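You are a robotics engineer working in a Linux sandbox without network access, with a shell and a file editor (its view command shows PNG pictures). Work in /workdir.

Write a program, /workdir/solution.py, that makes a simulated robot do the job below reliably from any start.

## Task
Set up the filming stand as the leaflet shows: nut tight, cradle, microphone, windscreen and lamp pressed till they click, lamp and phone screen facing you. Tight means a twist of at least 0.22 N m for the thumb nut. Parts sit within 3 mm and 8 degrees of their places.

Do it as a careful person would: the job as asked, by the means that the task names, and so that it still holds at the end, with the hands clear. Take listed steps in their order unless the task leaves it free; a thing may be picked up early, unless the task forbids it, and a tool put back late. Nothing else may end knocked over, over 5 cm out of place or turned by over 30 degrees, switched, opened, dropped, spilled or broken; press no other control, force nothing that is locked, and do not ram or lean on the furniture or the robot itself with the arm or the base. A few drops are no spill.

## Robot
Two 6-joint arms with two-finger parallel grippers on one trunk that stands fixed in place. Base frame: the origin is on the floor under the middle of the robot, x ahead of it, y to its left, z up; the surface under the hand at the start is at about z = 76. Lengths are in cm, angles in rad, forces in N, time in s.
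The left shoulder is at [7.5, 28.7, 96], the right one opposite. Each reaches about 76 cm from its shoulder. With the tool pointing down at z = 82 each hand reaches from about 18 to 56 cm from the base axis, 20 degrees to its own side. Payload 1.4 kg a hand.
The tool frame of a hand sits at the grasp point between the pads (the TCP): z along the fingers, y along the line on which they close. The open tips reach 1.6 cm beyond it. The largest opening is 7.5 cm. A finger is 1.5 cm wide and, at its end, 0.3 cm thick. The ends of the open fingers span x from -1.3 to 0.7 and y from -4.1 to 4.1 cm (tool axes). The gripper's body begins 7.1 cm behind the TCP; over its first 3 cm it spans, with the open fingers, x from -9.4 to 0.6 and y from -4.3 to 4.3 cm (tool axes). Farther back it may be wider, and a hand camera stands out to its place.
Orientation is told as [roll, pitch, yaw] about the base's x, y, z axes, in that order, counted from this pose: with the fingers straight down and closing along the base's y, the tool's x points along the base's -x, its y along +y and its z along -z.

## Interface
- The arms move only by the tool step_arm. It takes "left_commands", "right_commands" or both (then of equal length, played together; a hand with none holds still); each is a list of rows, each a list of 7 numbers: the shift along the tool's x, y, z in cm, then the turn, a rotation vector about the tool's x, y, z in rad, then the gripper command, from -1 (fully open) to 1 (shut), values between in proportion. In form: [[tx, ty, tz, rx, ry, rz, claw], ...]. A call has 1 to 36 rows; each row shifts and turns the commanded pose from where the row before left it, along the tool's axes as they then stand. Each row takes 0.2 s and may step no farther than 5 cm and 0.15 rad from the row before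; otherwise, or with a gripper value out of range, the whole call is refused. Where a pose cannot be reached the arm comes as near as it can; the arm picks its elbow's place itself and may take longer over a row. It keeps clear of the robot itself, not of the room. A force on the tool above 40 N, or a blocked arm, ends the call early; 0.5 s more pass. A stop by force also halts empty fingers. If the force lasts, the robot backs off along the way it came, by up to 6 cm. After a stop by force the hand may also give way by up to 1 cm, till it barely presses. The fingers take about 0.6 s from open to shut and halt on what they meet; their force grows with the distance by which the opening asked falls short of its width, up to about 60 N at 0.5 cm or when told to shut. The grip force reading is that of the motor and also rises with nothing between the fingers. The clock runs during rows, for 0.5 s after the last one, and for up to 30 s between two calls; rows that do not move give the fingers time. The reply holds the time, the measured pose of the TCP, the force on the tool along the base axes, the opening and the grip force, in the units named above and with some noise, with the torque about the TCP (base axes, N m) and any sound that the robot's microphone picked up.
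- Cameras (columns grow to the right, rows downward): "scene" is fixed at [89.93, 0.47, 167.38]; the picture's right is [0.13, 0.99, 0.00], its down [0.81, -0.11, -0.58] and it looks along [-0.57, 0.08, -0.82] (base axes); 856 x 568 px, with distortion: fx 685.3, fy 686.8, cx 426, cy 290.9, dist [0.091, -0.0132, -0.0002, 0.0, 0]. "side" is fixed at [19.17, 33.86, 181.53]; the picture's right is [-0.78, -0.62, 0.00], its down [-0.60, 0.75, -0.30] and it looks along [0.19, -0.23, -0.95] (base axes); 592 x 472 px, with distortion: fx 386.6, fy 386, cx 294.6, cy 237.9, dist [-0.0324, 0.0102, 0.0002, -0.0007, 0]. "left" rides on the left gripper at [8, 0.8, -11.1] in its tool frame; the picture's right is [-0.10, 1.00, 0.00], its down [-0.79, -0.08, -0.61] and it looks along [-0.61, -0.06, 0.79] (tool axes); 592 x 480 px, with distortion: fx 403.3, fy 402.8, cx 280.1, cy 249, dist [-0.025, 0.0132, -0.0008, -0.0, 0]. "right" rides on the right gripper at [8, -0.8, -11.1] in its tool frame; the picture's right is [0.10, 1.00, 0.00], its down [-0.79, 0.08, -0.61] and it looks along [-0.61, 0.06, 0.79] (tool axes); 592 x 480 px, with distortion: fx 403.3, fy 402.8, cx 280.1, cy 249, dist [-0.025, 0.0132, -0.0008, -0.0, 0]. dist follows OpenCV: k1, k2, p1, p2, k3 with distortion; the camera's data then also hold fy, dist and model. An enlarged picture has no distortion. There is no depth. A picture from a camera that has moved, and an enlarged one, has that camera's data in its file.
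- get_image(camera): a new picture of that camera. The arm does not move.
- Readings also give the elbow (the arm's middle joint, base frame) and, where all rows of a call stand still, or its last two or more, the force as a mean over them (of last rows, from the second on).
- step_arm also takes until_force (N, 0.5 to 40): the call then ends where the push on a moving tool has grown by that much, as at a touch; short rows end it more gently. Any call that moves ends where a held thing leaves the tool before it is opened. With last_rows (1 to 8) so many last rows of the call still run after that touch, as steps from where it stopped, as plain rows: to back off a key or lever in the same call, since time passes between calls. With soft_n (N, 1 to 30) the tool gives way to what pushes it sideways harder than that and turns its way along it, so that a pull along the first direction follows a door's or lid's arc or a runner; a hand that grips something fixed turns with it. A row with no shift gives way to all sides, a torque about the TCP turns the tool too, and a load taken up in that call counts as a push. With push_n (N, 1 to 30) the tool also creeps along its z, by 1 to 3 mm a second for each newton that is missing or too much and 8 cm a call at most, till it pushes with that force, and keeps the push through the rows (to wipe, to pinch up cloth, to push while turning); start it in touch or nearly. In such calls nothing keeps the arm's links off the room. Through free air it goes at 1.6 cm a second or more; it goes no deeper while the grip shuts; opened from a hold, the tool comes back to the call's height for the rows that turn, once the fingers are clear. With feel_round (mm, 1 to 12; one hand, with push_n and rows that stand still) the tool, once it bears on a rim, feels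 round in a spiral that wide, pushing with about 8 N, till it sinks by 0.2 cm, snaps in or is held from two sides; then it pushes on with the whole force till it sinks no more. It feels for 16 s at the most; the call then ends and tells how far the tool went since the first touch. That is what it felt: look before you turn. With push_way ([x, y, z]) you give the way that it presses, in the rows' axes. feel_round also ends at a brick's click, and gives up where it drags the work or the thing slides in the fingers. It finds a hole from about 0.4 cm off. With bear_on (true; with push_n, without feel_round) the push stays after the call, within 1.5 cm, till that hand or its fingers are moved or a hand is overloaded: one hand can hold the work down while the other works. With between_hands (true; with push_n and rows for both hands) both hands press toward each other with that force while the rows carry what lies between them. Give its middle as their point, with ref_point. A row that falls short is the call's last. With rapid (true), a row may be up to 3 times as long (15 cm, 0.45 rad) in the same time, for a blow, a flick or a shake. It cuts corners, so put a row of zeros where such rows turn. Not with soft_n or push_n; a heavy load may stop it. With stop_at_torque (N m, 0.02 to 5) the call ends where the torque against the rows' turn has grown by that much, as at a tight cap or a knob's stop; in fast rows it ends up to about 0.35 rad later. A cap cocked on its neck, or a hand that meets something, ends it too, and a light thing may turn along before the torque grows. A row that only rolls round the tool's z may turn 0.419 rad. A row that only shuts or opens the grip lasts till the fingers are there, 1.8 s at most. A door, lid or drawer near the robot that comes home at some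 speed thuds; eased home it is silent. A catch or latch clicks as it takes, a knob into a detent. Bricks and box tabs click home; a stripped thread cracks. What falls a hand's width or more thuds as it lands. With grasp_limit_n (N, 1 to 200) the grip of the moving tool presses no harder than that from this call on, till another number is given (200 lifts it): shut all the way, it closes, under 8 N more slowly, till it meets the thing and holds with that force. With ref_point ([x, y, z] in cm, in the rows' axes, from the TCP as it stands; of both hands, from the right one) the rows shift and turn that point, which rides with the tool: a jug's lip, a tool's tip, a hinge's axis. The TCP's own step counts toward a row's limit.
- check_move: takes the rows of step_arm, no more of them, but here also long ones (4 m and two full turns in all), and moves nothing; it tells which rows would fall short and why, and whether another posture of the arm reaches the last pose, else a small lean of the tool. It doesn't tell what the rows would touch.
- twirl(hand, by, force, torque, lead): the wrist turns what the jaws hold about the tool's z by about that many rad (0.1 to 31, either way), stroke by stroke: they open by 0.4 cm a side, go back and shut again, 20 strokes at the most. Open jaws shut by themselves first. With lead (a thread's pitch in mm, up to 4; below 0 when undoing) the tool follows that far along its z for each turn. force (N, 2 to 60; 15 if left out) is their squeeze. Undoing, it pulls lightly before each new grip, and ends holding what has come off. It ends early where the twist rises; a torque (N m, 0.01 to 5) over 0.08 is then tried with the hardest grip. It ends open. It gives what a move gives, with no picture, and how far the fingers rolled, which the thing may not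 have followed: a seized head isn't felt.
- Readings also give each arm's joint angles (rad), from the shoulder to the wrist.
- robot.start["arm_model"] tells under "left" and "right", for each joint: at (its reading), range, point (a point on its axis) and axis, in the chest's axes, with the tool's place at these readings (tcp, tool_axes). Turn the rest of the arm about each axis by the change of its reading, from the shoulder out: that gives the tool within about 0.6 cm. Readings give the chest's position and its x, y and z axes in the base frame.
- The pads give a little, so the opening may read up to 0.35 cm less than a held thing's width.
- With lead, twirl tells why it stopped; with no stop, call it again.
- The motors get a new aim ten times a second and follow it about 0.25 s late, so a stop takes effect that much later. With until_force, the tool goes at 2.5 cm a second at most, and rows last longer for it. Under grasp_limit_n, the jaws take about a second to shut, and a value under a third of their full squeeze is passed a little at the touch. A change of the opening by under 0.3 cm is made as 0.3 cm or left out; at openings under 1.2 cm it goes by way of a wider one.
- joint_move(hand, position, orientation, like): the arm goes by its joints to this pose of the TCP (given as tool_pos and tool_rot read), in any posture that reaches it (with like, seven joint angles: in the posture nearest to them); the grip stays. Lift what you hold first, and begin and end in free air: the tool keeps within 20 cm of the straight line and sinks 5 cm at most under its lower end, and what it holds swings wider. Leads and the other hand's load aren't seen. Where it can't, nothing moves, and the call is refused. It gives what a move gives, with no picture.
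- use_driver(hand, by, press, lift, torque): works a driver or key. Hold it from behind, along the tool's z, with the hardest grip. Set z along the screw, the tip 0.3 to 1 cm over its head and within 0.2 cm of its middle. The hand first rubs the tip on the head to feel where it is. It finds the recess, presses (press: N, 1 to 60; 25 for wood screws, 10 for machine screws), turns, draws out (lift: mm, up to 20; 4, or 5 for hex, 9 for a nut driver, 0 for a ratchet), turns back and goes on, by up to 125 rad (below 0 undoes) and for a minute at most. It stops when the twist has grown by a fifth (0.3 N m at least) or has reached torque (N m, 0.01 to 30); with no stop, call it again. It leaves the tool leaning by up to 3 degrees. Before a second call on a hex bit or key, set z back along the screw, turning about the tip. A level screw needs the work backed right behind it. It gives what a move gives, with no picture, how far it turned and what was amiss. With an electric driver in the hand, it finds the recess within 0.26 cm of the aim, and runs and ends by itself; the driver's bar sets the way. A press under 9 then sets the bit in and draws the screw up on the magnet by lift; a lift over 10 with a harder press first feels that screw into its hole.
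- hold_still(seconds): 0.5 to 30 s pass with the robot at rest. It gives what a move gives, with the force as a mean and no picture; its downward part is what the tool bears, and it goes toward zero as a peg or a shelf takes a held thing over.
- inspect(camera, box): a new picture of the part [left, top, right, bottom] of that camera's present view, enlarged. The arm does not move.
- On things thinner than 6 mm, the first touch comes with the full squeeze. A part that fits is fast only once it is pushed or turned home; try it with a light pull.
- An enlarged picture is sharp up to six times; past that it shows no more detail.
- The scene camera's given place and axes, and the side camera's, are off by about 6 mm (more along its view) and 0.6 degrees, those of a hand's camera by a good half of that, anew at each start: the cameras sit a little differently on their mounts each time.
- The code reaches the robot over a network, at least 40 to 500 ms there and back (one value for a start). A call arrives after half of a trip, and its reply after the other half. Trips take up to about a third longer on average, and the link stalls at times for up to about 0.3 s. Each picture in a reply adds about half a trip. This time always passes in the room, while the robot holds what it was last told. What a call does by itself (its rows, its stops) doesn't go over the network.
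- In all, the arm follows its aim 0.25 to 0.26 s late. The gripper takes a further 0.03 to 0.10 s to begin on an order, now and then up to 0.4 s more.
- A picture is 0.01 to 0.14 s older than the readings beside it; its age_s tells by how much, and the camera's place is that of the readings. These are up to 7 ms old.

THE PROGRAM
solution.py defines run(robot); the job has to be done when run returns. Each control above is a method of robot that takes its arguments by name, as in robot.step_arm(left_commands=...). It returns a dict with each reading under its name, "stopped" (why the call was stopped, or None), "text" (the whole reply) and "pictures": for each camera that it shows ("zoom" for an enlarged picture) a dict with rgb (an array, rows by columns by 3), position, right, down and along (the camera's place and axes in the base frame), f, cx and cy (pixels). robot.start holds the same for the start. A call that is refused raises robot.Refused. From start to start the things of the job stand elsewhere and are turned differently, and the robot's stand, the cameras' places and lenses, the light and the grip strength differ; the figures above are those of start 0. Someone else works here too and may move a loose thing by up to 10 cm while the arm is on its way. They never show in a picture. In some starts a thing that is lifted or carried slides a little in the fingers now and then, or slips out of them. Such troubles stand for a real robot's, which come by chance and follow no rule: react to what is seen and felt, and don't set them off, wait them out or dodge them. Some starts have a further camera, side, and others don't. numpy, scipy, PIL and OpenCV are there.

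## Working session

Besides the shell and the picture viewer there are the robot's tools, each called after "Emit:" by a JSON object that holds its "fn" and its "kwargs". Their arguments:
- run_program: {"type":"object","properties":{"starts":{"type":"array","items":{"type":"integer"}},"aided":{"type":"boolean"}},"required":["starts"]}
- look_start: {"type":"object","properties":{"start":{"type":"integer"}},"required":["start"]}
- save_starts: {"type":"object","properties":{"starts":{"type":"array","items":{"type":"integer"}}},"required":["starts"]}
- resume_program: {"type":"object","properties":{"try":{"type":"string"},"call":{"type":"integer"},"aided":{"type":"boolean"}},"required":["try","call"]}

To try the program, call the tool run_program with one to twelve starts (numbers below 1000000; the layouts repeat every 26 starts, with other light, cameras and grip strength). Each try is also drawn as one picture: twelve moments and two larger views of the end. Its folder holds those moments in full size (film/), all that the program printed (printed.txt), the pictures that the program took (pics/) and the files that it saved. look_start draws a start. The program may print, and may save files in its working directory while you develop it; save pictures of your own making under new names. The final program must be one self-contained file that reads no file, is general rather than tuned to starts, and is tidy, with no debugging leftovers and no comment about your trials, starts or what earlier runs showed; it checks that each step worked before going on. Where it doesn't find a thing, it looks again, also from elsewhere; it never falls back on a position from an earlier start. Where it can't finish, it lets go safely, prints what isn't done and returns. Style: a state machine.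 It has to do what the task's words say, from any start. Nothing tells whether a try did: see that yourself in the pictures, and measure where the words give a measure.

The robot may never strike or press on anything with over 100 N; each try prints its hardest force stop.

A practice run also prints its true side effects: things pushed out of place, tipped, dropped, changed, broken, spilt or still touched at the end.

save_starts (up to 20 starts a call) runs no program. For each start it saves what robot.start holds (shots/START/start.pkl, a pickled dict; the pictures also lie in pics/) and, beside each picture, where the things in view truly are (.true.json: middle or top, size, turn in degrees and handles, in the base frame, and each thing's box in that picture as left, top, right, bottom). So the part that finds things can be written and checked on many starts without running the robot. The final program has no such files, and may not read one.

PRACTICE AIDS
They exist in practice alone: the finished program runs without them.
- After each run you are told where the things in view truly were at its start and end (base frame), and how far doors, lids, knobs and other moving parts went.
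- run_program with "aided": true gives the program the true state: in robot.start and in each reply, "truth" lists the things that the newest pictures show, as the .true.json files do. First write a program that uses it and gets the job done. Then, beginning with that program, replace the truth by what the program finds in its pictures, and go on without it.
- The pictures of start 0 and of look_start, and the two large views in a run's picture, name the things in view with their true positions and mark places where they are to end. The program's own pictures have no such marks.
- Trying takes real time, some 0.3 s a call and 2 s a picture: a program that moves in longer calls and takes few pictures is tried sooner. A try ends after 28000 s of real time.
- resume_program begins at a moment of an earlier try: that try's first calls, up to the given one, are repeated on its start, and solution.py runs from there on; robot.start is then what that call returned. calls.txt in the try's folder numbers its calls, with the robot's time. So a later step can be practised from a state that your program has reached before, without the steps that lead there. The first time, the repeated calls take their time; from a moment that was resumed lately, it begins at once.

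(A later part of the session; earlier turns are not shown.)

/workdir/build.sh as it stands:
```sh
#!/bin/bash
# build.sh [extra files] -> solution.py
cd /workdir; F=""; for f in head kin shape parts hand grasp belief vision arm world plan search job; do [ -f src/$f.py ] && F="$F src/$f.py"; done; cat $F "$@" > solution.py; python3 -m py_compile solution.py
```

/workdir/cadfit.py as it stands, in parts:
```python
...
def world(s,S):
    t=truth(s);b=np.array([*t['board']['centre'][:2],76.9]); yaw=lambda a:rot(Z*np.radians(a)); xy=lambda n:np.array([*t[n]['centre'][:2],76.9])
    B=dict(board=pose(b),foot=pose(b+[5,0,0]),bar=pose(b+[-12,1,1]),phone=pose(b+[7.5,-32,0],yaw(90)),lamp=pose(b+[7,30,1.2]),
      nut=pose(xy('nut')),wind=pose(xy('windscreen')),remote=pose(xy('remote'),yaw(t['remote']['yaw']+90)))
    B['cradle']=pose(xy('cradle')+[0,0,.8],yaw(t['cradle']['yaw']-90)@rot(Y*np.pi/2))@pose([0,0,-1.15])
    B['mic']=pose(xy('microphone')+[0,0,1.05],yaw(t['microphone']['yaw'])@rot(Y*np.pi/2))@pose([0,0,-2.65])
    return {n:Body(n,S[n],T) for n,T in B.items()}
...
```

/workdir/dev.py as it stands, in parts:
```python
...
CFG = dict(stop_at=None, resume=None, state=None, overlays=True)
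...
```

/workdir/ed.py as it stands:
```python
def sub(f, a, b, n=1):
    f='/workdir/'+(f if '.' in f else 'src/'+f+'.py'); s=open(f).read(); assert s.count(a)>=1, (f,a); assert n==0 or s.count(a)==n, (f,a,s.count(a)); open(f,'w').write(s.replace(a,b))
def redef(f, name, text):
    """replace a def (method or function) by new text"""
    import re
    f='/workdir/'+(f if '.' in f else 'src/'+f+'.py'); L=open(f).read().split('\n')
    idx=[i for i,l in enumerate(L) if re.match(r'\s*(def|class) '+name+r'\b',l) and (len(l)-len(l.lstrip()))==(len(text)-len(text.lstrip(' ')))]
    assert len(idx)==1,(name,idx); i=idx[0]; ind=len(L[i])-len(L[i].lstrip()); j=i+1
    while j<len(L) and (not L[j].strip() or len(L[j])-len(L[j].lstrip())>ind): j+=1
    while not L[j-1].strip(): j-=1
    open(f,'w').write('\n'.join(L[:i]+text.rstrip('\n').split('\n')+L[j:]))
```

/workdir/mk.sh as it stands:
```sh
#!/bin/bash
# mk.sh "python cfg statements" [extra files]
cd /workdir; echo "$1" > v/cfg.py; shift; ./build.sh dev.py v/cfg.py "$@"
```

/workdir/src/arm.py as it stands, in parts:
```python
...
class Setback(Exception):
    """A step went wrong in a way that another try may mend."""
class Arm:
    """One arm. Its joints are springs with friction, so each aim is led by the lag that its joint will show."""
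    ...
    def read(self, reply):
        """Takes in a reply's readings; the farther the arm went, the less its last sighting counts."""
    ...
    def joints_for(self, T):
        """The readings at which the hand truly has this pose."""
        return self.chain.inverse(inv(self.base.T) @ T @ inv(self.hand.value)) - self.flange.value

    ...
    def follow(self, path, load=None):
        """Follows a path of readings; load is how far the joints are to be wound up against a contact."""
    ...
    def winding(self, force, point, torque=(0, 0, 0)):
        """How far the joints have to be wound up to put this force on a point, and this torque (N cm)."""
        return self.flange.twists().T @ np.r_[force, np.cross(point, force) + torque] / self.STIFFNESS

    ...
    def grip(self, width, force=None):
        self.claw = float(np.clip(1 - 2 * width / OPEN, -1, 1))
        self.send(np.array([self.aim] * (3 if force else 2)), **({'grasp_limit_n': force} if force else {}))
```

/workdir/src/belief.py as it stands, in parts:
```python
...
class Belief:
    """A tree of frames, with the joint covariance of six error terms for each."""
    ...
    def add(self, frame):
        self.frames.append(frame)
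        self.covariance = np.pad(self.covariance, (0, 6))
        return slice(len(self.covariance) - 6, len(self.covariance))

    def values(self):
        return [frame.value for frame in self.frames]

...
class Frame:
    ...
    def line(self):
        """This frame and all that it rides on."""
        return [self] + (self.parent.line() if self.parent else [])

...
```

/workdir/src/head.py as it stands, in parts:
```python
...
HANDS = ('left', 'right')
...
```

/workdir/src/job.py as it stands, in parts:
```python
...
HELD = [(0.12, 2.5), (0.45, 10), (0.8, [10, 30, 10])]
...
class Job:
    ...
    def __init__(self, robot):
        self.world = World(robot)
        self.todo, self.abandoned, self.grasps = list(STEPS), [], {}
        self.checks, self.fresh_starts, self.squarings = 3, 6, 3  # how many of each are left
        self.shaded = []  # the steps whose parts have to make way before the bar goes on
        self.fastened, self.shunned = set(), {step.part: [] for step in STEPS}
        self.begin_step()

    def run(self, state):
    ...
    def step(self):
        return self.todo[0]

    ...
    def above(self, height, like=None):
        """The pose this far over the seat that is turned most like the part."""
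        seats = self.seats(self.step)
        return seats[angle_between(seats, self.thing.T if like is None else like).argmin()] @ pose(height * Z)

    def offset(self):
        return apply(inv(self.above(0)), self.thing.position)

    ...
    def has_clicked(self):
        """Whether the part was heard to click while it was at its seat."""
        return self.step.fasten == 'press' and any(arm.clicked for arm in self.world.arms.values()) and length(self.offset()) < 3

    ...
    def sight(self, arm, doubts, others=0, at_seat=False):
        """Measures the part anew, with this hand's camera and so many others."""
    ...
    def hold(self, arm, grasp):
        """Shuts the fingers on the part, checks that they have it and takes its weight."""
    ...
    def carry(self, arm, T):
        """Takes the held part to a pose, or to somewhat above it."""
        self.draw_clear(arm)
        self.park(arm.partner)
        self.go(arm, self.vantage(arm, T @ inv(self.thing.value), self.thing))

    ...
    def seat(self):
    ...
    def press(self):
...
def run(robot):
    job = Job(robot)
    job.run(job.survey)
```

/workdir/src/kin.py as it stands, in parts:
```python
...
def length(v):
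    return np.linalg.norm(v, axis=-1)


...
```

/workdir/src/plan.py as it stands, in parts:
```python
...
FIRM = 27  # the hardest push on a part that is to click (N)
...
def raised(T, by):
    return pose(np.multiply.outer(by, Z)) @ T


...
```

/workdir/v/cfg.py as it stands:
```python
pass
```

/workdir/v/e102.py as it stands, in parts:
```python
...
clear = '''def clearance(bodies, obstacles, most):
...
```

```bash
cd /workdir && for f in runs/033_start29/log.txt runs/036_start70/log.txt; do echo "#### $f"; n=$(grep -n "heard: .*pop" $f | head -1 | cut -d: -f1); sed -n "$((n+4)),$((n+32))p" $f | cut -c1-190; done; for f in runs/029_start7 runs/050_start101 runs/050_start109 runs/056_start150 runs/033_start29 runs/036_start70 runs/058_start164; do echo "## $f"; awk '/== .* microphone press/{f=1} /== .* windscreen pick/{f=0} f' $f/log.txt | cut -c1-150; done
```

```text
#### runs/033_start29/log.txt
== 443 windscreen recover clock 1002 real 1962 cpu 120 mem 318
  444 grip left 0.0 12 -> 3.2 13.9
== 445 windscreen plan clock 1010 real 1977 cpu 120 mem 318
  route L3.4[-0.2 -0.5  2.2] [49.9 11.3 95.7] h-20 l12 > [49.4 11.4 90. ] h-22 l11 cost 2.5
== 445 windscreen seat clock 1010 real 1977 cpu 120 mem 318
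  451 see windscreen 0.79 [left:0.60 right:0.49] inhand [-0.   0.1 -0.2]mm [-0.1  0.1  0.6] toseat [ 1.9  3.8 56.7]mm [ 1.2 -0.1  0.9] sd [0.42 0.59 0.35]
  454 settle False in 3 err [ 0.9 -0.6  2.5] 1.2deg margin 0.33
  457 see windscreen 0.84 [left:0.61 right:0.48 scene:0.65] inhand [-0.1  0.2 -0.1]mm [0.1 0.3 0. ] toseat [-0.5  2.3 28.9]mm [1.3 0.3 0. ] sd [0.29 0.4  0.29]
  459 settle False in 2 err [ 3.6 -2.5  7.5] 1.8deg margin 0.33
  462 settle False in 3 err [-0.8  1.2 -1.6] 0.7deg margin 0.31
  465 see windscreen 0.86 [left:0.62 right:0.49 scene:0.64] inhand [ 0.1 -0.  -0.1]mm [-0.1 -0.1 -0.2] toseat [-1.1 -0.8 23.8]mm [-0.1  0.6 -0. ] sd [0.26 0.34 0.27]
  467 settle False in 2 err [-0.8  0.6 -0.7] 0.4deg margin 0.32
    468 push rows 7 F [ 3.8 -1.1  0.1] M [0.04 0.02 0.  ] w 3.2 off [-1.4  0.4  8. ]
    469 push rows 1 F [ 4.4 -1.2  1.4] M [0.03 0.02 0.03] w 3.2 off [ 1.  -0.2  7.2]
  472 see windscreen 0.86 [left:0.65 right:0.61 scene:0.73] inhand [ 0.1  0.  -0.1]mm [-0.  -0.2  0.5] toseat [0.2 0.  7.1]mm [ 0.1 -0.1  0.6] sd [0.24 0.33 0.26]
== 472 windscreen press clock 1048 real 2074 cpu 128 mem 318
    473 push rows 3 F [-1.   0.   5.8] M [ 0.01 -0.01  0.02] w 3.2 off [-0.5 -1.3 -0. ]
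    474 push rows 3 F [-1.9  1.1  7.3] M [-0.01  0.    0.02] w 3.2 off [-0.3 -1.5 -1.5]
    475 push rows 3 F [-2.4  1.9  9.6] M [ 0.02 -0.03 -0.02] w 3.2 off [-0.7 -1.4 -1.9]
   >> 476 heard: snap
    476 push rows 3 F [-3.  -0.1 11.5] M [ 0.09 -0.1   0.  ] w 3.2 off [ 0.  -1.9 -7.6]
    477 push rows 6 F [ 1.4 -0.8 -0.1] M [0.06 0.01 0.03] w 3.17 off [-0.1 -0.8 -3.9]
== 477 windscreen release clock 1061 real 2106 cpu 128 mem 318
  481 see windscreen 0.78 [left:0.71 right:0.68] toseat [ 0.2 -0.   0.5]mm [ 0.3  0.5 -0.4] sd [0.29 0.37 0.25]
== 481 phone plan clock 1065 real 2114 cpu 129 mem 318
  route R0.8[-0.   0.4 12.5] [ 49.9 -31.3  89.2] h2 l10 > [29.6 -9.9 96.4] h39 l60 ^ L7.2[-0.7  0.   7.1] [33.7 -6.9 94.4] h-105 l36 > [ 49.4 -12.8  91.3] h-0 l89 cost 14.0
== 481 phone pick clock 1065 real 2116 cpu 131 mem 318
  486 see phone 0.51 [right:0.59 scene:0.28] togrip [  2.9  -2.7 -94.6]mm [-0.6 -0.4  1.3]
  487 settle True in 1 err [-0.5 -0.6  0.6] 0.5deg margin 0.23
#### runs/036_start70/log.txt
== 347 windscreen recover clock 696 real 1557 cpu 163 mem 368
  348 grip left 0.0 12 -> 3.21 12.7
  351 see windscreen 0.78 [left:0.70 right:0.74 scene:0.76] inhand [-0.1 -0.   0. ]mm [-0.   0.2  0.6] toseat [-0.4  0.2  0.4]mm [-0.6  0.2  0.7] sd [0.24 0.29 0.23]
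== 351 windscreen plan clock 699 real 1566 cpu 164 mem 368
  route L3.4[-0.3 -0.3  2.4] [44.  10.3 90.1] h-66 l25 > [43.9 10.3 90. ] h-66 l25 cost 2.2
== 351 windscreen seat clock 699 real 1567 cpu 164 mem 368
  358 see windscreen 0.80 [left:0.60 right:0.59] inhand [ 0.1 -0.3 -0. ]mm [-0.5 -0.3  1.1] toseat [-0.6 -0.4 52.6]mm [-1.  -0.   1.6] sd [0.39 0.5  0.3 ]
  361 settle False in 3 err [ 0.   0.7 -2. ] 0.4deg margin 0.70
  364 see windscreen 0.75 [left:0.63 right:0.52 scene:0.66] inhand [-0.1  0.1  0. ]mm [0.  0.1 1.2] toseat [-0.7 -0.1 24.2]mm [0.2 0.4 0.6] sd [0.26 0.34 0.24]
  366 settle False in 2 err [-0.9  0.3 -1.3] 0.4deg margin 0.70
    367 push rows 7 F [0.1 0.4 0.7] M [-0.01  0.02  0.02] w 3.21 off [-1.2  0.5 10.7]
    368 push rows 20 F [ 2.4 -0.6 -0.1] M [ 0.   -0.05  0.04] w 3.21 off [-0.4 -1.8  7.2]
    369 push rows 2 F [ 1.5  0.3 -0.4] M [ 0.08 -0.02 -0.01] w 3.21 off [-1.9 -1.   6.9]
  372 see windscreen 0.76 [left:0.66 right:0.59 scene:0.72] inhand [ 0.6  0.5 -0.2]mm [ 1.  -0.7  0.4] toseat [-0.6 -0.8  6.3]mm [ 0.6 -0.2  0. ] sd [0.25 0.33 0.24]
== 372 windscreen press clock 727 real 1649 cpu 169 mem 368
    373 push rows 3 F [ 0.6 -0.4  8.1] M [0.03 0.01 0.  ] w 3.21 off [ 0.3 -0.5 -0.2]
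    374 push rows 3 F [-2.   0.8  7.6] M [ 0.02 -0.02  0.06] w 3.21 off [-0.7 -0.1 -0.7]
   >> 375 heard: snap
    375 push rows 3 F [ 1.2 -1.7  9.6] M [-0.02 -0.02  0.03] w 3.21 off [-0.6 -0.4 -1.8]
    376 push rows 6 F [-2.2  0.4 -1. ] M [ 0.02 -0.22 -0.05] w 3.21 off [ 0.1  0.4 -0.1]
== 376 windscreen release clock 734 real 1671 cpu 169 mem 368
  380 see windscreen 0.77 [left:0.68 right:0.71] toseat [ 0.4 -0.1  0.5]mm [0.2 0.3 0.1] sd [0.29 0.37 0.24]
== 380 phone plan clock 738 real 1678 cpu 170 mem 368
  route R7.2[-0.5  0.   7.8] [ 42.8 -33.2  84.5] h90 l30 > [ 43. -14.  92.] h-2 l30 cost 3.4
== 380 phone pick clock 738 real 1679 cpu 170 mem 368
  385 see phone 0.67 [right:0.64 side:0.63] togrip [  -3.7   -5.  -108.3]mm [-2.3 -0.5 -4.8]
  386 settle True in 1 err [ 0.3  0.9 -0.4] 0.7deg margin 0.30
  387 see phone 0.74 [right:0.65] togrip [  1.   -0.8 -57.6]mm [-0.3 -0.2 -0.3]
  390 settle True in 3 err [ 0.   0.8 -1.1] 1.1deg margin 0.29
## runs/029_start7
== 355 microphone press clock 678 real 1108 cpu 72 mem 327
    356 push rows 3 F [-2.3  0.1  7.9] M [-0.02  0.01  0.  ] w 2.0 off [-0.2  0.2 -0.3]
    357 push rows 3 F [-0.2  1.1  7.1] M [ 0.02 -0.07 -0.02] w 2.0 off [-0.6  0.5 -0.8]
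    358 push rows 3 F [-0.2  0.   9.9] M [ 0.01 -0.06 -0.03] w 2.0 off [-1.9 -0.4 -2.5]
   >> 359 heard: snap
    359 push rows 3 F [ 0.5 -0.3 10.3] M [ 0.03 -0.41  0.03] w 2.0 off [-1.8  2.4 -4.2]
    360 push rows 6 F [ 1.   0.  -0.5] M [ 0.03  0.   -0.01] w 2.0 off [ 0.1 -0.   0.5]
== 360 microphone release clock 687 real 1127 cpu 72 mem 327
  364 see microphone 0.74 v173 [left:0.76 scene:0.77] toseat [ 0.1 -0.2  0. ]mm [-0.3 -0.4  0.2] sd [0.36 0.31 0.26]
== 364 windscreen plan clock 690 real 1134 cpu 73 mem 327
  route L3.4[-0.3 -0.4  2.3] [41.3 31.2 78.8] h61 l24 > [55.  15.2 89.8] h-14 l24 cost 1.5
## runs/050_start101
== 415 microphone press clock 790 real 1473 cpu 128 mem 560
    416 push rows 3 F [-1.1 -0.1  8. ] M [ 0.03 -0.02 -0.02] w 1.98 off [ 0.4 -0.1 -1.4]
    417 push rows 3 F [ 0.6 -0.2  5.9] M [-0.04 -0.1  -0.02] w 1.98 off [-1.  -0.6 -1.6]
    418 push rows 3 F [ 1.  -0.8 11.5] M [ 0.02 -0.09 -0.03] w 1.98 off [-1.4  1.2 -4.7]
   >> 419 heard: snap
    419 push rows 3 F [ 1.8 -1.5  8.7] M [-0.08 -0.58  0.  ] w 1.98 off [-2.5 -0.1 -5.8]
    420 push rows 6 F [ 2.1 -1.3 -1.9] M [ 0.12 -0.03  0.05] w 1.98 off [0.7 2.  1.1]
== 420 microphone release clock 800 real 1496 cpu 128 mem 560
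  424 see microphone 0.70 v168 [left:0.77 scene:0.79] toseat [0.5 0.1 0.2]mm [ 0.1 -0.7 -0.1] sd [0.42 0.27 0.28]
== 424 windscreen plan clock 803 real 1502 cpu 129 mem 560
  route L3.4[-0.4 -0.4  2.3] [35.3 19.1 78.9] h47 l24 > [48.7  6.3 89.9] h4 l24 cost 1.2
## runs/050_start109
== 313 microphone press clock 753 real 1383 cpu 111 mem 370
    314 push rows 3 F [ 0.  -0.2  7.9] M [-0.02  0.06 -0.01] w 1.98 off [-1.4  1.  -0.3]
    315 push rows 3 F [-2.2  0.1  9.5] M [-0.02 -0.08  0.02] w 1.98 off [-0.8  0.  -0.9]
    316 push rows 3 F [-1.   1.2 13.5] M [ 0.   -0.06  0.  ] w 1.98 off [-2.6  0.8 -2.8]
    317 push rows 3 F [ 2.1 -0.3 12.7] M [-0.06 -0.08  0.  ] w 1.98 off [-2.9 -0.6 -2.9]
   >> 318 heard: snap
    318 push rows 3 F [ 1.6 -0.3 11.5] M [-0.23 -0.37 -0.03] w 1.98 off [-2.9 -0.6 -4. ]
    319 push rows 6 F [-1.2  0.5 -1. ] M [ 0.05 -0.13 -0.04] w 1.98 off [ 1.  -0.6  0.7]
== 319 microphone release clock 766 real 1414 cpu 111 mem 370
  323 see microphone 0.73 v233 [left:0.66 scene:0.70] toseat [ 0.1 -0.   0.1]mm [ 0.2 -0.2  0.1] sd [0.37 0.31 0.28]
== 323 windscreen plan clock 770 real 1425 cpu 113 mem 370
  route L3.4[-0.4  0.4  2.3] [32.5 40.9 79.1] h-46 l24 > [43.9 26.1 90.1] h-43 l24 cost 1.0
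## runs/056_start150
== 453 microphone press clock 913 real 1363 cpu 149 mem 477
    454 push rows 3 F [0.4 0.4 6.2] M [-0.06  0.01  0.01] w 1.97 off [-0.7  1.2 -1.2]
    455 push rows 3 F [-0.3 -0.7  8.5] M [ 0.03 -0.04  0.02] w 1.97 off [-1.  -0.9 -3. ]
    456 push rows 3 F [ 0.5 -0.2 10. ] M [ 0.07 -0.07 -0.01] w 1.97 off [-2.7  1.4 -4.6]
    457 push rows 3 F [-1.6 -0.6 11.6] M [ 0.08 -0.07  0.05] w 1.97 off [-1.9 -0.4 -5.8]
    458 push rows 3 F [ 1.8  1.7 15.9] M [ 0.02 -0.06 -0.02] w 1.97 off [-5.4  0.4 -9.7]
   >> 459 heard: snap
    459 push rows 3 F [-1.7 -0.3 17.1] M [ 0.26 -0.12  0.  ] w 1.97 off [ -5.   -0.  -11.8]
    460 push rows 6 F [ 1.3  1.7 -0.8] M [-0.03  0.13  0.  ] w 1.97 off [ 2.1 -2.4  2.4]
== 460 microphone release clock 926 real 1388 cpu 149 mem 477
  464 see microphone 0.72 v167 [right:0.72 scene:0.73] toseat [-0.  -0.   0.1]mm [-0.5  0.1  0.3] sd [0.34 0.33 0.24]
== 464 windscreen plan clock 929 real 1395 cpu 150 mem 477
  route L3.4[-0.3 -0.4  2.3] [34.1 22.7 79. ] h58 l24 > [49.6  9.5 89.9] h-33 l24 cost 1.1
## runs/033_start29
== 396 microphone press clock 903 real 1745 cpu 109 mem 318
    397 push rows 3 F [ 0.3 -0.1  7. ] M [ 0.02  0.   -0.03] w 1.95 off [-0.6 -0.  -2.2]
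    398 push rows 3 F [-0.4  1.6  8.7] M [ 0.04 -0.05 -0.04] w 1.95 off [-0.4  0.1 -3. ]
    399 push rows 3 F [0.3 0.5 9.4] M [ 0.08 -0.13  0.  ] w 1.95 off [-0.6  0.3 -3.6]
    400 push rows 3 F [ 1.   0.2 11.7] M [ 0.17 -0.15 -0.03] w 1.95 off [-2.   0.3 -4.3]
   >> 401 heard: snap
    401 push rows 3 F [-0.1 -0.6 16.9] M [ 0.02 -0.14  0.  ] w 1.95 off [-0.9  1.2 -8. ]
    402 push rows 6 F [ 0.9 -0.3 -0.7] M [0.01 0.06 0.07] w 1.95 off [-0.2  0.5  1.1]
== 402 microphone release clock 916 real 1779 cpu 109 mem 318
  406 see microphone 0.71 v180 [left:0.72 side:0.74] toseat [-0.4  0.  -0.1]mm [-0.1  0.5 -0. ] sd [0.31 0.32 0.44]
== 406 windscreen plan clock 920 real 1787 cpu 110 mem 318
  route L3.4[-0.1 -0.3  2.4] [30.4 29.4 79.2] h79 l12 > [49.5 11.4 90.1] h-17 l12 cost 1.4
## runs/036_start70
== 304 microphone press clock 635 real 1410 cpu 150 mem 368
    305 push rows 3 F [0.7 0.5 6.8] M [0.06 0.01 0.02] w 2.0 off [-0.2 -0.9 -0.6]
    306 push rows 3 F [-0.8  0.8  9. ] M [ 0.01 -0.08 -0.03] w 1.97 off [-0.1 -0.5 -1.6]
    307 push rows 3 F [-0.5  2.  12. ] M [ 0.03 -0.08 -0.05] w 1.97 off [-1.6 -1.6 -2.7]
   >> 308 heard: snap
    308 push rows 3 F [ 1.6 -0.6 11.6] M [ 0.08 -0.11  0.02] w 1.97 off [-1.3  0.1 -4.1]
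    309 push rows 6 F [ 1.3 -0.9 -0.3] M [-0.14  0.07  0.05] w 1.97 off [0.7 0.6 0.6]
== 309 microphone release clock 645 real 1438 cpu 150 mem 368
  313 see microphone 0.77 v161 [left:0.75 scene:0.79] toseat [-0.3 -0.   0.1]mm [-0.2  0.5  0.1] sd [0.36 0.32 0.27]
== 313 windscreen plan clock 648 real 1445 cpu 151 mem 368
  route L3.4[-0.4 -0.4  2.3] [31.9 26.4 79.1] h47 l23 > [43.8 10.4 90. ] h-63 l24 cost 1.1
## runs/058_start164
== 344 microphone press clock 696 real 1082 cpu 92 mem 405
    345 push rows 3 F [-0.2  0.   6.4] M [ 0.02 -0.02  0.04] w 1.99 off [ 0.3  0.7 -0.3]
    346 push rows 3 F [0.5 0.  7.5] M [0.08 0.   0.02] w 1.99 off [-0.3  0.1 -0.7]
    347 push rows 3 F [-1.1  0.  11.2] M [0.05 0.   0.  ] w 1.99 off [-0.6  0.2 -2. ]
    348 push rows 3 F [ 0.5 -1.  12.9] M [ 0.05 -0.07  0.02] w 1.99 off [ 0.   2.2 -2.9]
    349 push rows 3 F [ 0.7 -1.4 15.4] M [ 0.07 -0.08 -0.04] w 1.99 off [-1.9  1.5 -3.7]
   >> 350 heard: snap
    350 push rows 3 F [-0.3  0.  14.5] M [ 0.38 -0.22  0.05] w 1.99 off [-1.4  2.5 -4.9]
    351 push rows 6 F [ 1.3 -0.5 -1.8] M [0.1  0.01 0.02] w 1.99 off [ 0.6 -0.1  1. ]
== 351 microphone release clock 708 real 1108 cpu 92 mem 405
  355 see microphone 0.68 v153 [left:0.72 scene:0.68] toseat [0.1 0.3 0. ]mm [ 0.5 -0.2  0.6] sd [0.31 0.34 0.25]
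== 355 windscreen plan clock 712 real 1113 cpu 93 mem 405
  route L3.4[ 0.1 -0.5  2.3] [27.5 44.7 79. ] h106 l24 > [48.9 24.9 90. ] h16 l24 cost 1.1
```

```bash
cd /workdir && python3 - <<'EOF'
import glob,re,collections
for part in ('cradle','microphone','windscreen','lamp'):
    C=collections.Counter(); zs=[]
    for f in sorted(glob.glob('runs/0[45]*/log.txt')):
        L=open(f).read().split('\n')
        for i,l in enumerate(L):
            if l.startswith('==') and f' {part} press ' in l:
                j=i+1; n=0; z=[]
                while j<len(L) and not L[j].startswith('=='):
                    if 'push rows 3' in L[j]:
                        n+=1; z.append(float(L[j].split('off [')[1].strip(']').split()[-1]))
                    j+=1
                C[n]+=1
                if z: zs.append(min(z))
    print(part, sorted(C.items()), sorted(zs)[:8])
EOF
grep -n "clicked" src/*.py dev.py; grep -n "squash\|windscreen" src/world.py src/search.py src/vision.py; sed -n 1,75p src/world.py
```

```text
cradle [(2, 2), (3, 16), (4, 31), (5, 17), (6, 2), (8, 1)] [-12.1, -10.8, -10.5, -9.5, -8.9, -8.4, -8.4, -8.1]
microphone [(3, 3), (4, 20), (5, 26), (6, 19)] [-12.3, -11.8, -11.6, -11.4, -10.7, -10.6, -10.5, -9.8]
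windscreen [(1, 66), (2, 1), (8, 1)] [-48.3, -3.1, -2.9, -2.8, -2.7, -2.5, -2.3, -2.3]
lamp [(1, 7), (2, 3), (3, 11), (4, 15), (5, 21), (6, 9)] [-15.9, -13.0, -12.0, -11.3, -10.6, -9.9, -9.7, -9.6]
src/arm.py:31:        self.claw, self.load, self.clicked = -1.0, np.zeros(6), False
src/arm.py:100:                self.clicked = sound != 'pop'
src/job.py:54:            arm.clicked = False
src/job.py:93:    def has_clicked(self):
src/job.py:95:        return self.step.fasten == 'press' and any(arm.clicked for arm in self.world.arms.values()) and length(self.offset()) < 3
src/job.py:442:            if self.is_in(step.snug + (0 if step.fasten else 0.05 * attempt)) or self.has_clicked():
src/job.py:460:        while not arm.clicked and force < most:
src/job.py:464:        if not arm.clicked:
src/job.py:512:        if self.has_clicked() or step.fasten == 'tighten':
src/job.py:566:        if self.has_clicked():
src/world.py:7:              microphone=microphone_shape, windscreen=windscreen_shape, phone=phone_shape, lamp=lamp_shape)
src/world.py:9:ROUND = ('nut', 'microphone', 'windscreen')
src/world.py:139:        if thing.name == 'windscreen':
src/world.py:141:            thing.shape = windscreen_shape(thing.value[1, :3] * (np.clip(0.96 - holder.width / 3.4, 0, 0.5) if holder else 0))
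src/search.py:6:    windscreen=[(RED, lathe([(1.1, 0.8), (1.1, 2.0), (0.7, 3.2)], 6).reshape(-1, 3))],
src/search.py:13:    remote=[pose()], bar=[pose(), LYING], nut=[pose(), LYING], windscreen=[pose(), LYING], microphone=[LYING],


# ---------------------------------------------------------------- the scene

TABLE, BOARD = 76.0, 0.9  # height of the top, and thickness of the board on it
SHAPES = dict(foot=foot_shape, remote=remote_shape, bar=bar_shape, nut=nut_shape, cradle=cradle_shape,
              microphone=microphone_shape, windscreen=windscreen_shape, phone=phone_shape, lamp=lamp_shape)
HOLDERS = dict(foot=pose([5, 0, 0]), bar=pose([-12, 1, 1]), phone=pose([7.5, -32, 0]) @ turn(Z, 90), lamp=pose([7, 30, 1.2]))
ROUND = ('nut', 'microphone', 'windscreen')
TWINS = dict(  # turns after which a part looks much the same
    cradle=[half_turn(X, 1.58 * Z)], microphone=[half_turn(X, 2.01 * Z)], phone=[half_turn(X, 7.35 * Z)],
    remote=[half_turn(axis, 0.585 * Z) for axis in (Y, Z)], bar=half_turn(np.eye(3), [0, -2, 0.5]))
SWINGS = [*turn(Y, [-35, 35, -70, 70]), *turn(X, [-25, 25])]  # how a part may have turned in the fingers
Trial = namedtuple('Trial', 'merit fit values covariance')


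def headings(thing, rest):
    """The turns about the vertical that tell a lying part's poses apart."""
    return turn(Z, np.arange(0, 360, 360 if thing.name in ROUND and rest[2, 2] > 0.9 else 15))


def room_shape():
    """The table and the leaflet, in the board's frame."""
    leaflet = np.array([at_height(rectangle(depth, 42.6) + [x, 0], z) for x, depth, z in ((30, 19.5, -0.9), (33, 1.0, 28))])
    return Shape(4.0).solid(box((-20, 60), (-100, 100), (-5, -BOARD))).solid(leaflet)


class World:
    """The arms, the cameras and the things, as far as they have been seen."""

    def __init__(self, robot):
        self.robot, self.belief, self.rng = robot, Belief(), np.random.default_rng(0)
        self.arms = {side: Arm(robot, self.belief, side) for side in HANDS}
        self.arms['right'].partner, self.arms['left'].partner = self.arms.values()
        self.lenses = {side: arm.lens for side, arm in self.arms.items()}
        self.fixed = [name for name in ('scene', 'side') if name in robot.start['pictures']]
        for name in self.fixed:
            picture = robot.start['pictures'][name]
            camera = Frame(self.belief, name, None, camera_pose(picture))
            self.lenses[name] = Lens(picture, camera.loosen([0.6, 0.6, 1.2], 0.6, camera.T))
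        self.board = Frame(self.belief, 'board', None, pose([45, 5, TABLE + BOARD]), board_shape())
        self.room = Frame(self.belief, 'room', self.board, shape=room_shape())
        self.things = {name: Frame(self.belief, name, self.board, HOLDERS.get(name, pose()), make())
                       for name, make in SHAPES.items()}
        self.trunk, self.missing = (trunk_shape(), pose(), 0.0), {self.things[name] for name in RESTS}
        self.first_views, self.distrusted = {}, {thing: [] for thing in self.things.values()}
        self.votes = dict.fromkeys(self.things.values(), math.inf)  # by how much each part's pose is ahead of its twin

    def known(self):
        return [self.board] + [thing for thing in self.things.values() if thing not in self.missing]

    def holder(self, thing):
        return next((arm for arm in self.arms.values() if thing.parent is arm.hand), None)

    def obstacles(self, without=()):
        return [(thing.shape, thing.T, 0.0) for thing in self.known() + [self.room] if thing not in without] + [self.trunk]

    def solids(self):
        return self.known() + [self.room] + [body for arm in self.arms.values() for body in arm.bodies]

    def take(self, name, point=None, radius=0.0):
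        """A new view, enlarged round a point if one is given."""
        lens = self.lenses[name]
        if point is not None:
            middle, depth = lens.project(point)
            half = lens.size * max(1 / 12, radius * lens.f / max(depth, 1) / lens.size[1])
            if half[1] < 0.42 * lens.size[1]:
                middle = np.clip(middle, half, lens.size - half)
                reply = self.robot.inspect(camera=name, box=[int(v) for v in np.r_[middle - half, middle + half]])
                return View(reply['pictures']['zoom'], lens.camera)
        return View(self.robot.get_image(camera=name)['pictures'][name], lens.camera)

    def fit(self, views, bodies, count=3):
        return Fit(self.belief, views, bodies, self.solids()).solve(count)
```

```bash
cd /workdir && cat > v/e121.py <<'EOF'
import sys; sys.path.insert(0,'/workdir')
from ed import sub, redef
sub('head', "from collections import namedtuple", "from collections import Counter, namedtuple")
sub('arm', "def __init__(self, robot, belief, side):", "def __init__(self, robot, belief, sounds, side):")
sub('arm', "self.claw, self.load, self.clicked = -1.0, np.zeros(6), False", "self.claw, self.load, self.sounds = -1.0, np.zeros(6), sounds")
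sub('arm', """            for sound in re.findall('snap|click|pop', str(reply.get('heard'))):
                self.clicked = sound != 'pop'
""", """            self.sounds.update(re.findall('click|pop', str(reply.get('heard')).replace('snap', 'click')))
""")
sub('world', """        self.robot, self.belief, self.rng = robot, Belief(), np.random.default_rng(0)
        self.arms = {side: Arm(robot, self.belief, side) for side in HANDS}""",
"""        self.robot, self.belief, self.sounds, self.rng = robot, Belief(), Counter(), np.random.default_rng(0)
        self.arms = {side: Arm(robot, self.belief, self.sounds, side) for side in HANDS}""")
sub('job', """        for arm in self.world.arms.values():
            arm.clicked = False
""", """        self.world.sounds.clear()
""")
redef('job', 'has_clicked', '''    def has_clicked(self):
        """Whether the part was heard to click while it was at its seat."""
        return self.step.fasten == 'press' and self.world.sounds['click'] > 0 and length(self.offset()) < 3

    def is_caught(self):
        """Whether the part has clicked, and any catch that popped open meanwhile, its own or its bearer's, has taken again."""
        return self.has_clicked() and self.world.sounds['click'] > self.world.sounds['pop']
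''')
sub('job', """        self.carry(arm, self.above(height + 1.0, self.move.goal))
""", """        self.carry(arm, self.above(height + 1.0, self.move.goal))
        self.world.sounds.clear()
""")
redef('job', 'press', '''    def press(self):
        """Pushes ever harder till a click is heard; no catch stays open under the full push."""
        thing, arm, sounds = self.thing, self.move.hold.arm, self.world.sounds
        home, newton = arm.joints_for(raised(arm.hand.T, -self.offset()[2])), arm.winding(-Z, thing.position)
        force, most, clicks = 3, min(FIRM, arm.MOST_WOUND / np.abs(newton).max()), sounds['click']
        while sounds['click'] == clicks and not self.is_caught() and force < most and self.offset()[2] > -2.5:
            force = min(force + 3, most)
            if 1.6 * force > self.step.squeeze:
                arm.grip(0, 1.6 * force)
            arm.follow([home] * 3, np.outer(force - np.arange(3)[::-1], newton))
        arm.follow([home] * 6, np.outer(np.linspace(force, 1, 7)[1:], newton))
        if not self.has_clicked():
            self.sight(arm, HELD, 1, True)
            raise Setback('it did not click')
        if force == most:
            sounds['pop'] = 0
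        return self.release
''')
sub('job', "if self.has_clicked() or step.fasten == 'tighten':", "if self.is_caught() or step.fasten == 'tighten':")
sub('job', """        if self.has_clicked():
            self.fastened.add(thing)
            if holder and move:
                return self.release
""", """        if self.is_caught():
            self.fastened.add(thing)
        if self.has_clicked() and holder and move:
            return self.release
""")
EOF
python3 v/e121.py
cat > v/x_pop.py <<'EOF'
def experiment(job, spy):
    job.world.sounds.update(click=1, pop=1)
    arm = job.move.hold.arm
    if CFG.get('lift'):
        arm.follow(arm.line(raised(arm.hand.T, CFG['lift']), 0.2), 0)
    job.run(getattr(job, CFG['state']))
EOF
./mk.sh "CFG.update(resume=('/workdir/runs/058_start164',390), state='release', stop_at=('phone','pick'))" v/x_pop.py
```

```text
(no output)
```

Emit:
{"fn": "resume_program", "kwargs": {"try": "058_start164", "call": 390}}

```text
start 164: the program ran to its end; ended at 779 s after 4 calls; force stops 0; side effects: none; picture: runs/059_start164/film.png
truly, at the start (base frame, cm): shutter remote middle [34.1, -20.3, 77.5], turned 178.0 degrees; cross bar middle [30.0, 14.0, 78.4], turned -90.0 degrees; pink phone middle [49.5, -17.0, 84.2], turned 0.0 degrees; thumb nut middle [57.5, -7.2, 77.6], turned 165.0 degrees; phone cradle middle [38.7, -12.3, 77.7], turned -173.0 degrees; microphone middle [43.5, 36.9, 77.9], turned -97.0 degrees; foam windscreen middle [27.7, 45.4, 78.9], turned -96.0 degrees; small ring lamp middle [49.0, 45.0, 87.6], turned -90.0 degrees; filming stand work board middle [42.0, 15.0, 78.0], turned -90.0 degrees; filming stand foot middle [47.0, 15.0, 82.6], turned -90.0 degrees; leaflet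 middle [72.0, 15.0, 89.3], turned -90.0 degrees
truly, at the end (base frame, cm): shutter remote middle [44.3, 15.0, 78.9], turned -90.0 degrees; cross bar middle [49.9, 13.0, 83.4], turned -90.0 degrees; pink phone middle [49.5, -17.0, 84.2], turned 0.0 degrees; thumb nut middle [49.8, 15.0, 84.6], turned -170.0 degrees; phone cradle middle [49.9, 1.5, 85.1], turned -90.0 degrees; microphone middle [49.7, 25.5, 86.6], turned -163.0 degrees; foam windscreen middle [49.7, 25.5, 90.0], turned 178.0 degrees; small ring lamp middle [49.0, 45.0, 87.6], turned -90.0 degrees; filming stand foot middle [47.0, 15.0, 82.6], turned -90.0 degrees; filming stand work board middle [42.0, 15.0, 78.0], turned -90.0 degrees; leaflet middle [72.0, 15.0, 89.3], turned -90.0 degrees; dragon t-shirt middle [40.4, -60.4, 80.1], its own corners (two of the hem, then the upper outer ends) [[26.9, -56.0, 76.2], [40.5, -58.6, 76.1], [31.9, -68.0, 76.3], [33.5, -52.6, 76.1]], the middle of its top edge [54.4, -61.3, 76.9], 13% lying open
```

```bash
cd /workdir; cut -c1-200 runs/059_start164/log.txt; ./mk.sh "CFG.update(resume=('/workdir/runs/058_start164',390), state='release', lift=0.6, stop_at=('phone','pick'))" v/x_pop.py
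```

```text
== 390 windscreen plan clock 774 real 1082 cpu 1 mem 91
  route L3.4[ 0.1 -0.4  2.1] [49.  24.8 89.8] h25 l24 > [49.  24.9 89.7] h26 l25 cost 0.7
== 390 windscreen release clock 774 real 1083 cpu 2 mem 91
   >> 391 heard: snap
  394 see windscreen 0.86 [left:0.73 scene:0.73] toseat [ 0.1 -0.1  0.5]mm [ 0.2 -0.   0.2] sd [0.3  0.32 0.29]
== 394 phone plan clock 778 real 1091 cpu 3 mem 154
  route L0.8[-0.   0.3 12.1] [ 48.6 -17.5  88.8] h-1 l70 > [49.2  1.2 96.4] h-91 l70 cost 2.5
== 394 phone pick clock 778 real 1092 cpu 4 mem 154
halted
== 394 end clock 778 real 1092 cpu 4 mem 154
```

Emit:
{"fn": "resume_program", "kwargs": {"try": "058_start164", "call": 390}}

```text
start 164: the program ran to its end; ended at 821 s after 33 calls; force stops 0; side effects: none; picture: runs/060_start164/film.png
truly, at the start (base frame, cm): shutter remote middle [34.1, -20.3, 77.5], turned 178.0 degrees; cross bar middle [30.0, 14.0, 78.4], turned -90.0 degrees; pink phone middle [49.5, -17.0, 84.2], turned 0.0 degrees; thumb nut middle [57.5, -7.2, 77.6], turned 165.0 degrees; phone cradle middle [38.7, -12.3, 77.7], turned -173.0 degrees; microphone middle [43.5, 36.9, 77.9], turned -97.0 degrees; foam windscreen middle [27.7, 45.4, 78.9], turned -96.0 degrees; small ring lamp middle [49.0, 45.0, 87.6], turned -90.0 degrees; filming stand work board middle [42.0, 15.0, 78.0], turned -90.0 degrees; filming stand foot middle [47.0, 15.0, 82.6], turned -90.0 degrees; leaflet middle [72.0, 15.0, 89.3], turned -90.0 degrees
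truly, at the end (base frame, cm): shutter remote middle [44.3, 15.0, 78.9], turned -90.0 degrees; cross bar middle [49.9, 13.0, 83.4], turned -90.0 degrees; pink phone middle [49.5, -17.0, 84.2], turned 0.0 degrees; thumb nut middle [49.8, 15.0, 84.6], turned -169.0 degrees; phone cradle middle [49.9, 1.5, 85.1], turned -90.0 degrees; microphone middle [49.8, 25.5, 86.6], turned -159.0 degrees; foam windscreen middle [49.8, 25.5, 90.0], turned -178.0 degrees; small ring lamp middle [49.0, 45.0, 87.6], turned -90.0 degrees; filming stand foot middle [47.0, 15.0, 82.6], turned -90.0 degrees; filming stand work board middle [42.0, 15.0, 78.0], turned -90.0 degrees; leaflet middle [72.0, 15.0, 89.3], turned -90.0 degrees; dragon t-shirt middle [40.4, -60.4, 80.1], its own corners (two of the hem, then the upper outer ends) [[26.9, -56.0, 76.2], [40.5, -58.6, 76.1], [31.9, -68.0, 76.3], [33.5, -52.6, 76.1]], the middle of its top edge [54.4, -61.3, 76.9], 13% lying open
windscreen: it did not stay in its place
```

```bash
cd /workdir && cut -c1-200 runs/060_start164/log.txt
```

```text
== 390 windscreen plan clock 774 real 2 cpu 1 mem 91
  route L3.4[ 0.1 -0.4  2.1] [49.  24.8 89.8] h25 l24 > [49.  24.9 89.7] h26 l25 cost 0.7
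    391 push rows 3 F [-0.6 -0.3 -1.4] M [-0.01 -0.02  0.01] w 3.18 off [0.5 0.6 6.4]
== 391 windscreen release clock 776 real 8 cpu 1 mem 92
  395 see windscreen 0.87 [left:0.72 scene:0.71] toseat [-0.1 -0.1  1.6]mm [ 0.2  0.1 -0.1] sd [0.3  0.33 0.3 ]
  !! SETBACK it did not stay in its place
== 395 windscreen recover clock 780 real 15 cpu 2 mem 155
== 395 windscreen plan clock 780 real 15 cpu 2 mem 155
  route L3.4[-0.1 -0.5  2.3] [48.9 25.2 90.1] h-13 l23 > [48.9 24.9 89.9] h17 l23 cost 1.0
== 395 windscreen pick clock 780 real 15 cpu 3 mem 155
  399 see windscreen 0.88 [left:0.69 scene:0.68] toseat [-0.1 -0.1  1.8]mm [ 0.3 -0.1  0.4] sd [0.34 0.39 0.34]
  401 settle True in 2 err [0.  0.2 0.4] 0.3deg margin 0.75
  402 see windscreen 0.84 [left:0.72] toseat [-0.1 -0.1  1.7]mm [ 0.3 -0.1  0.3] sd [0.36 0.33 0.33]
  403 settle True in 1 err [0.4 0.1 1. ] 0.3deg margin 0.81
  404 see windscreen 0.88 [left:0.69] toseat [-0.  -0.   1.5]mm [ 0.4 -0.2  0.3] sd [0.37 0.31 0.31]
  406 settle True in 2 err [ 0.3 -0.5 -1. ] 0.4deg margin 0.81
  407 grip left 0.0 12 -> 3.25 13.0
== 407 windscreen press clock 799 real 33 cpu 5 mem 155
    408 push rows 3 F [-0.3 -0.2  8.4] M [-0.01  0.   -0.01] w 3.25 off [-0.3 -0.3 -0.6]
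  409 grip left 0.0 14.4 -> 3.25 13.6
    410 push rows 3 F [-1.2  0.2  8.5] M [ 0.01 -0.05 -0.02] w 3.25 off [ 0.4 -0.7 -0.8]
  411 grip left 0.0 19.200000000000003 -> 3.22 16.4
    412 push rows 3 F [-0.9 -0.2 10.3] M [-0.01 -0.1  -0.01] w 3.22 off [-2.  -0.4 -1.6]
  413 grip left 0.0 24.0 -> 3.22 22.7
    414 push rows 3 F [ 1.4  0.2 13.3] M [ 0.05 -0.01 -0.03] w 3.22 off [ 0.7 -1.4 -2.2]
  415 grip left 0.0 28.8 -> 3.22 28.6
    416 push rows 3 F [-0.9  0.5 12.7] M [-0.01 -0.08 -0.01] w 3.22 off [-0.  -2.2 -2.6]
  417 grip left 0.0 33.6 -> 3.18 34.0
   >> 418 heard: snap
    418 push rows 3 F [ 1.7  0.4 18.6] M [ 0.03 -0.01  0.02] w 3.18 off [-0.2 -3.  -4.8]
    419 push rows 6 F [-2.2  0.7 -0.5] M [ 0.11 -0.02 -0.02] w 3.18 off [ 1.   0.3 -0.1]
== 419 windscreen release clock 816 real 71 cpu 5 mem 155
  423 see windscreen 0.89 [left:0.72 scene:0.74] toseat [0.1 0.  0.6]mm [ 0.3 -0.   0.2] sd [0.31 0.34 0.32]
== 423 phone plan clock 820 real 77 cpu 6 mem 155
  route L0.8[-0.   0.3 12.1] [ 48.6 -17.5  88.8] h-1 l70 > [49.2  1.2 96.5] h-90 l70 cost 2.5
== 423 phone pick clock 820 real 78 cpu 7 mem 155
halted
== 423 end clock 820 real 78 cpu 7 mem 155
```

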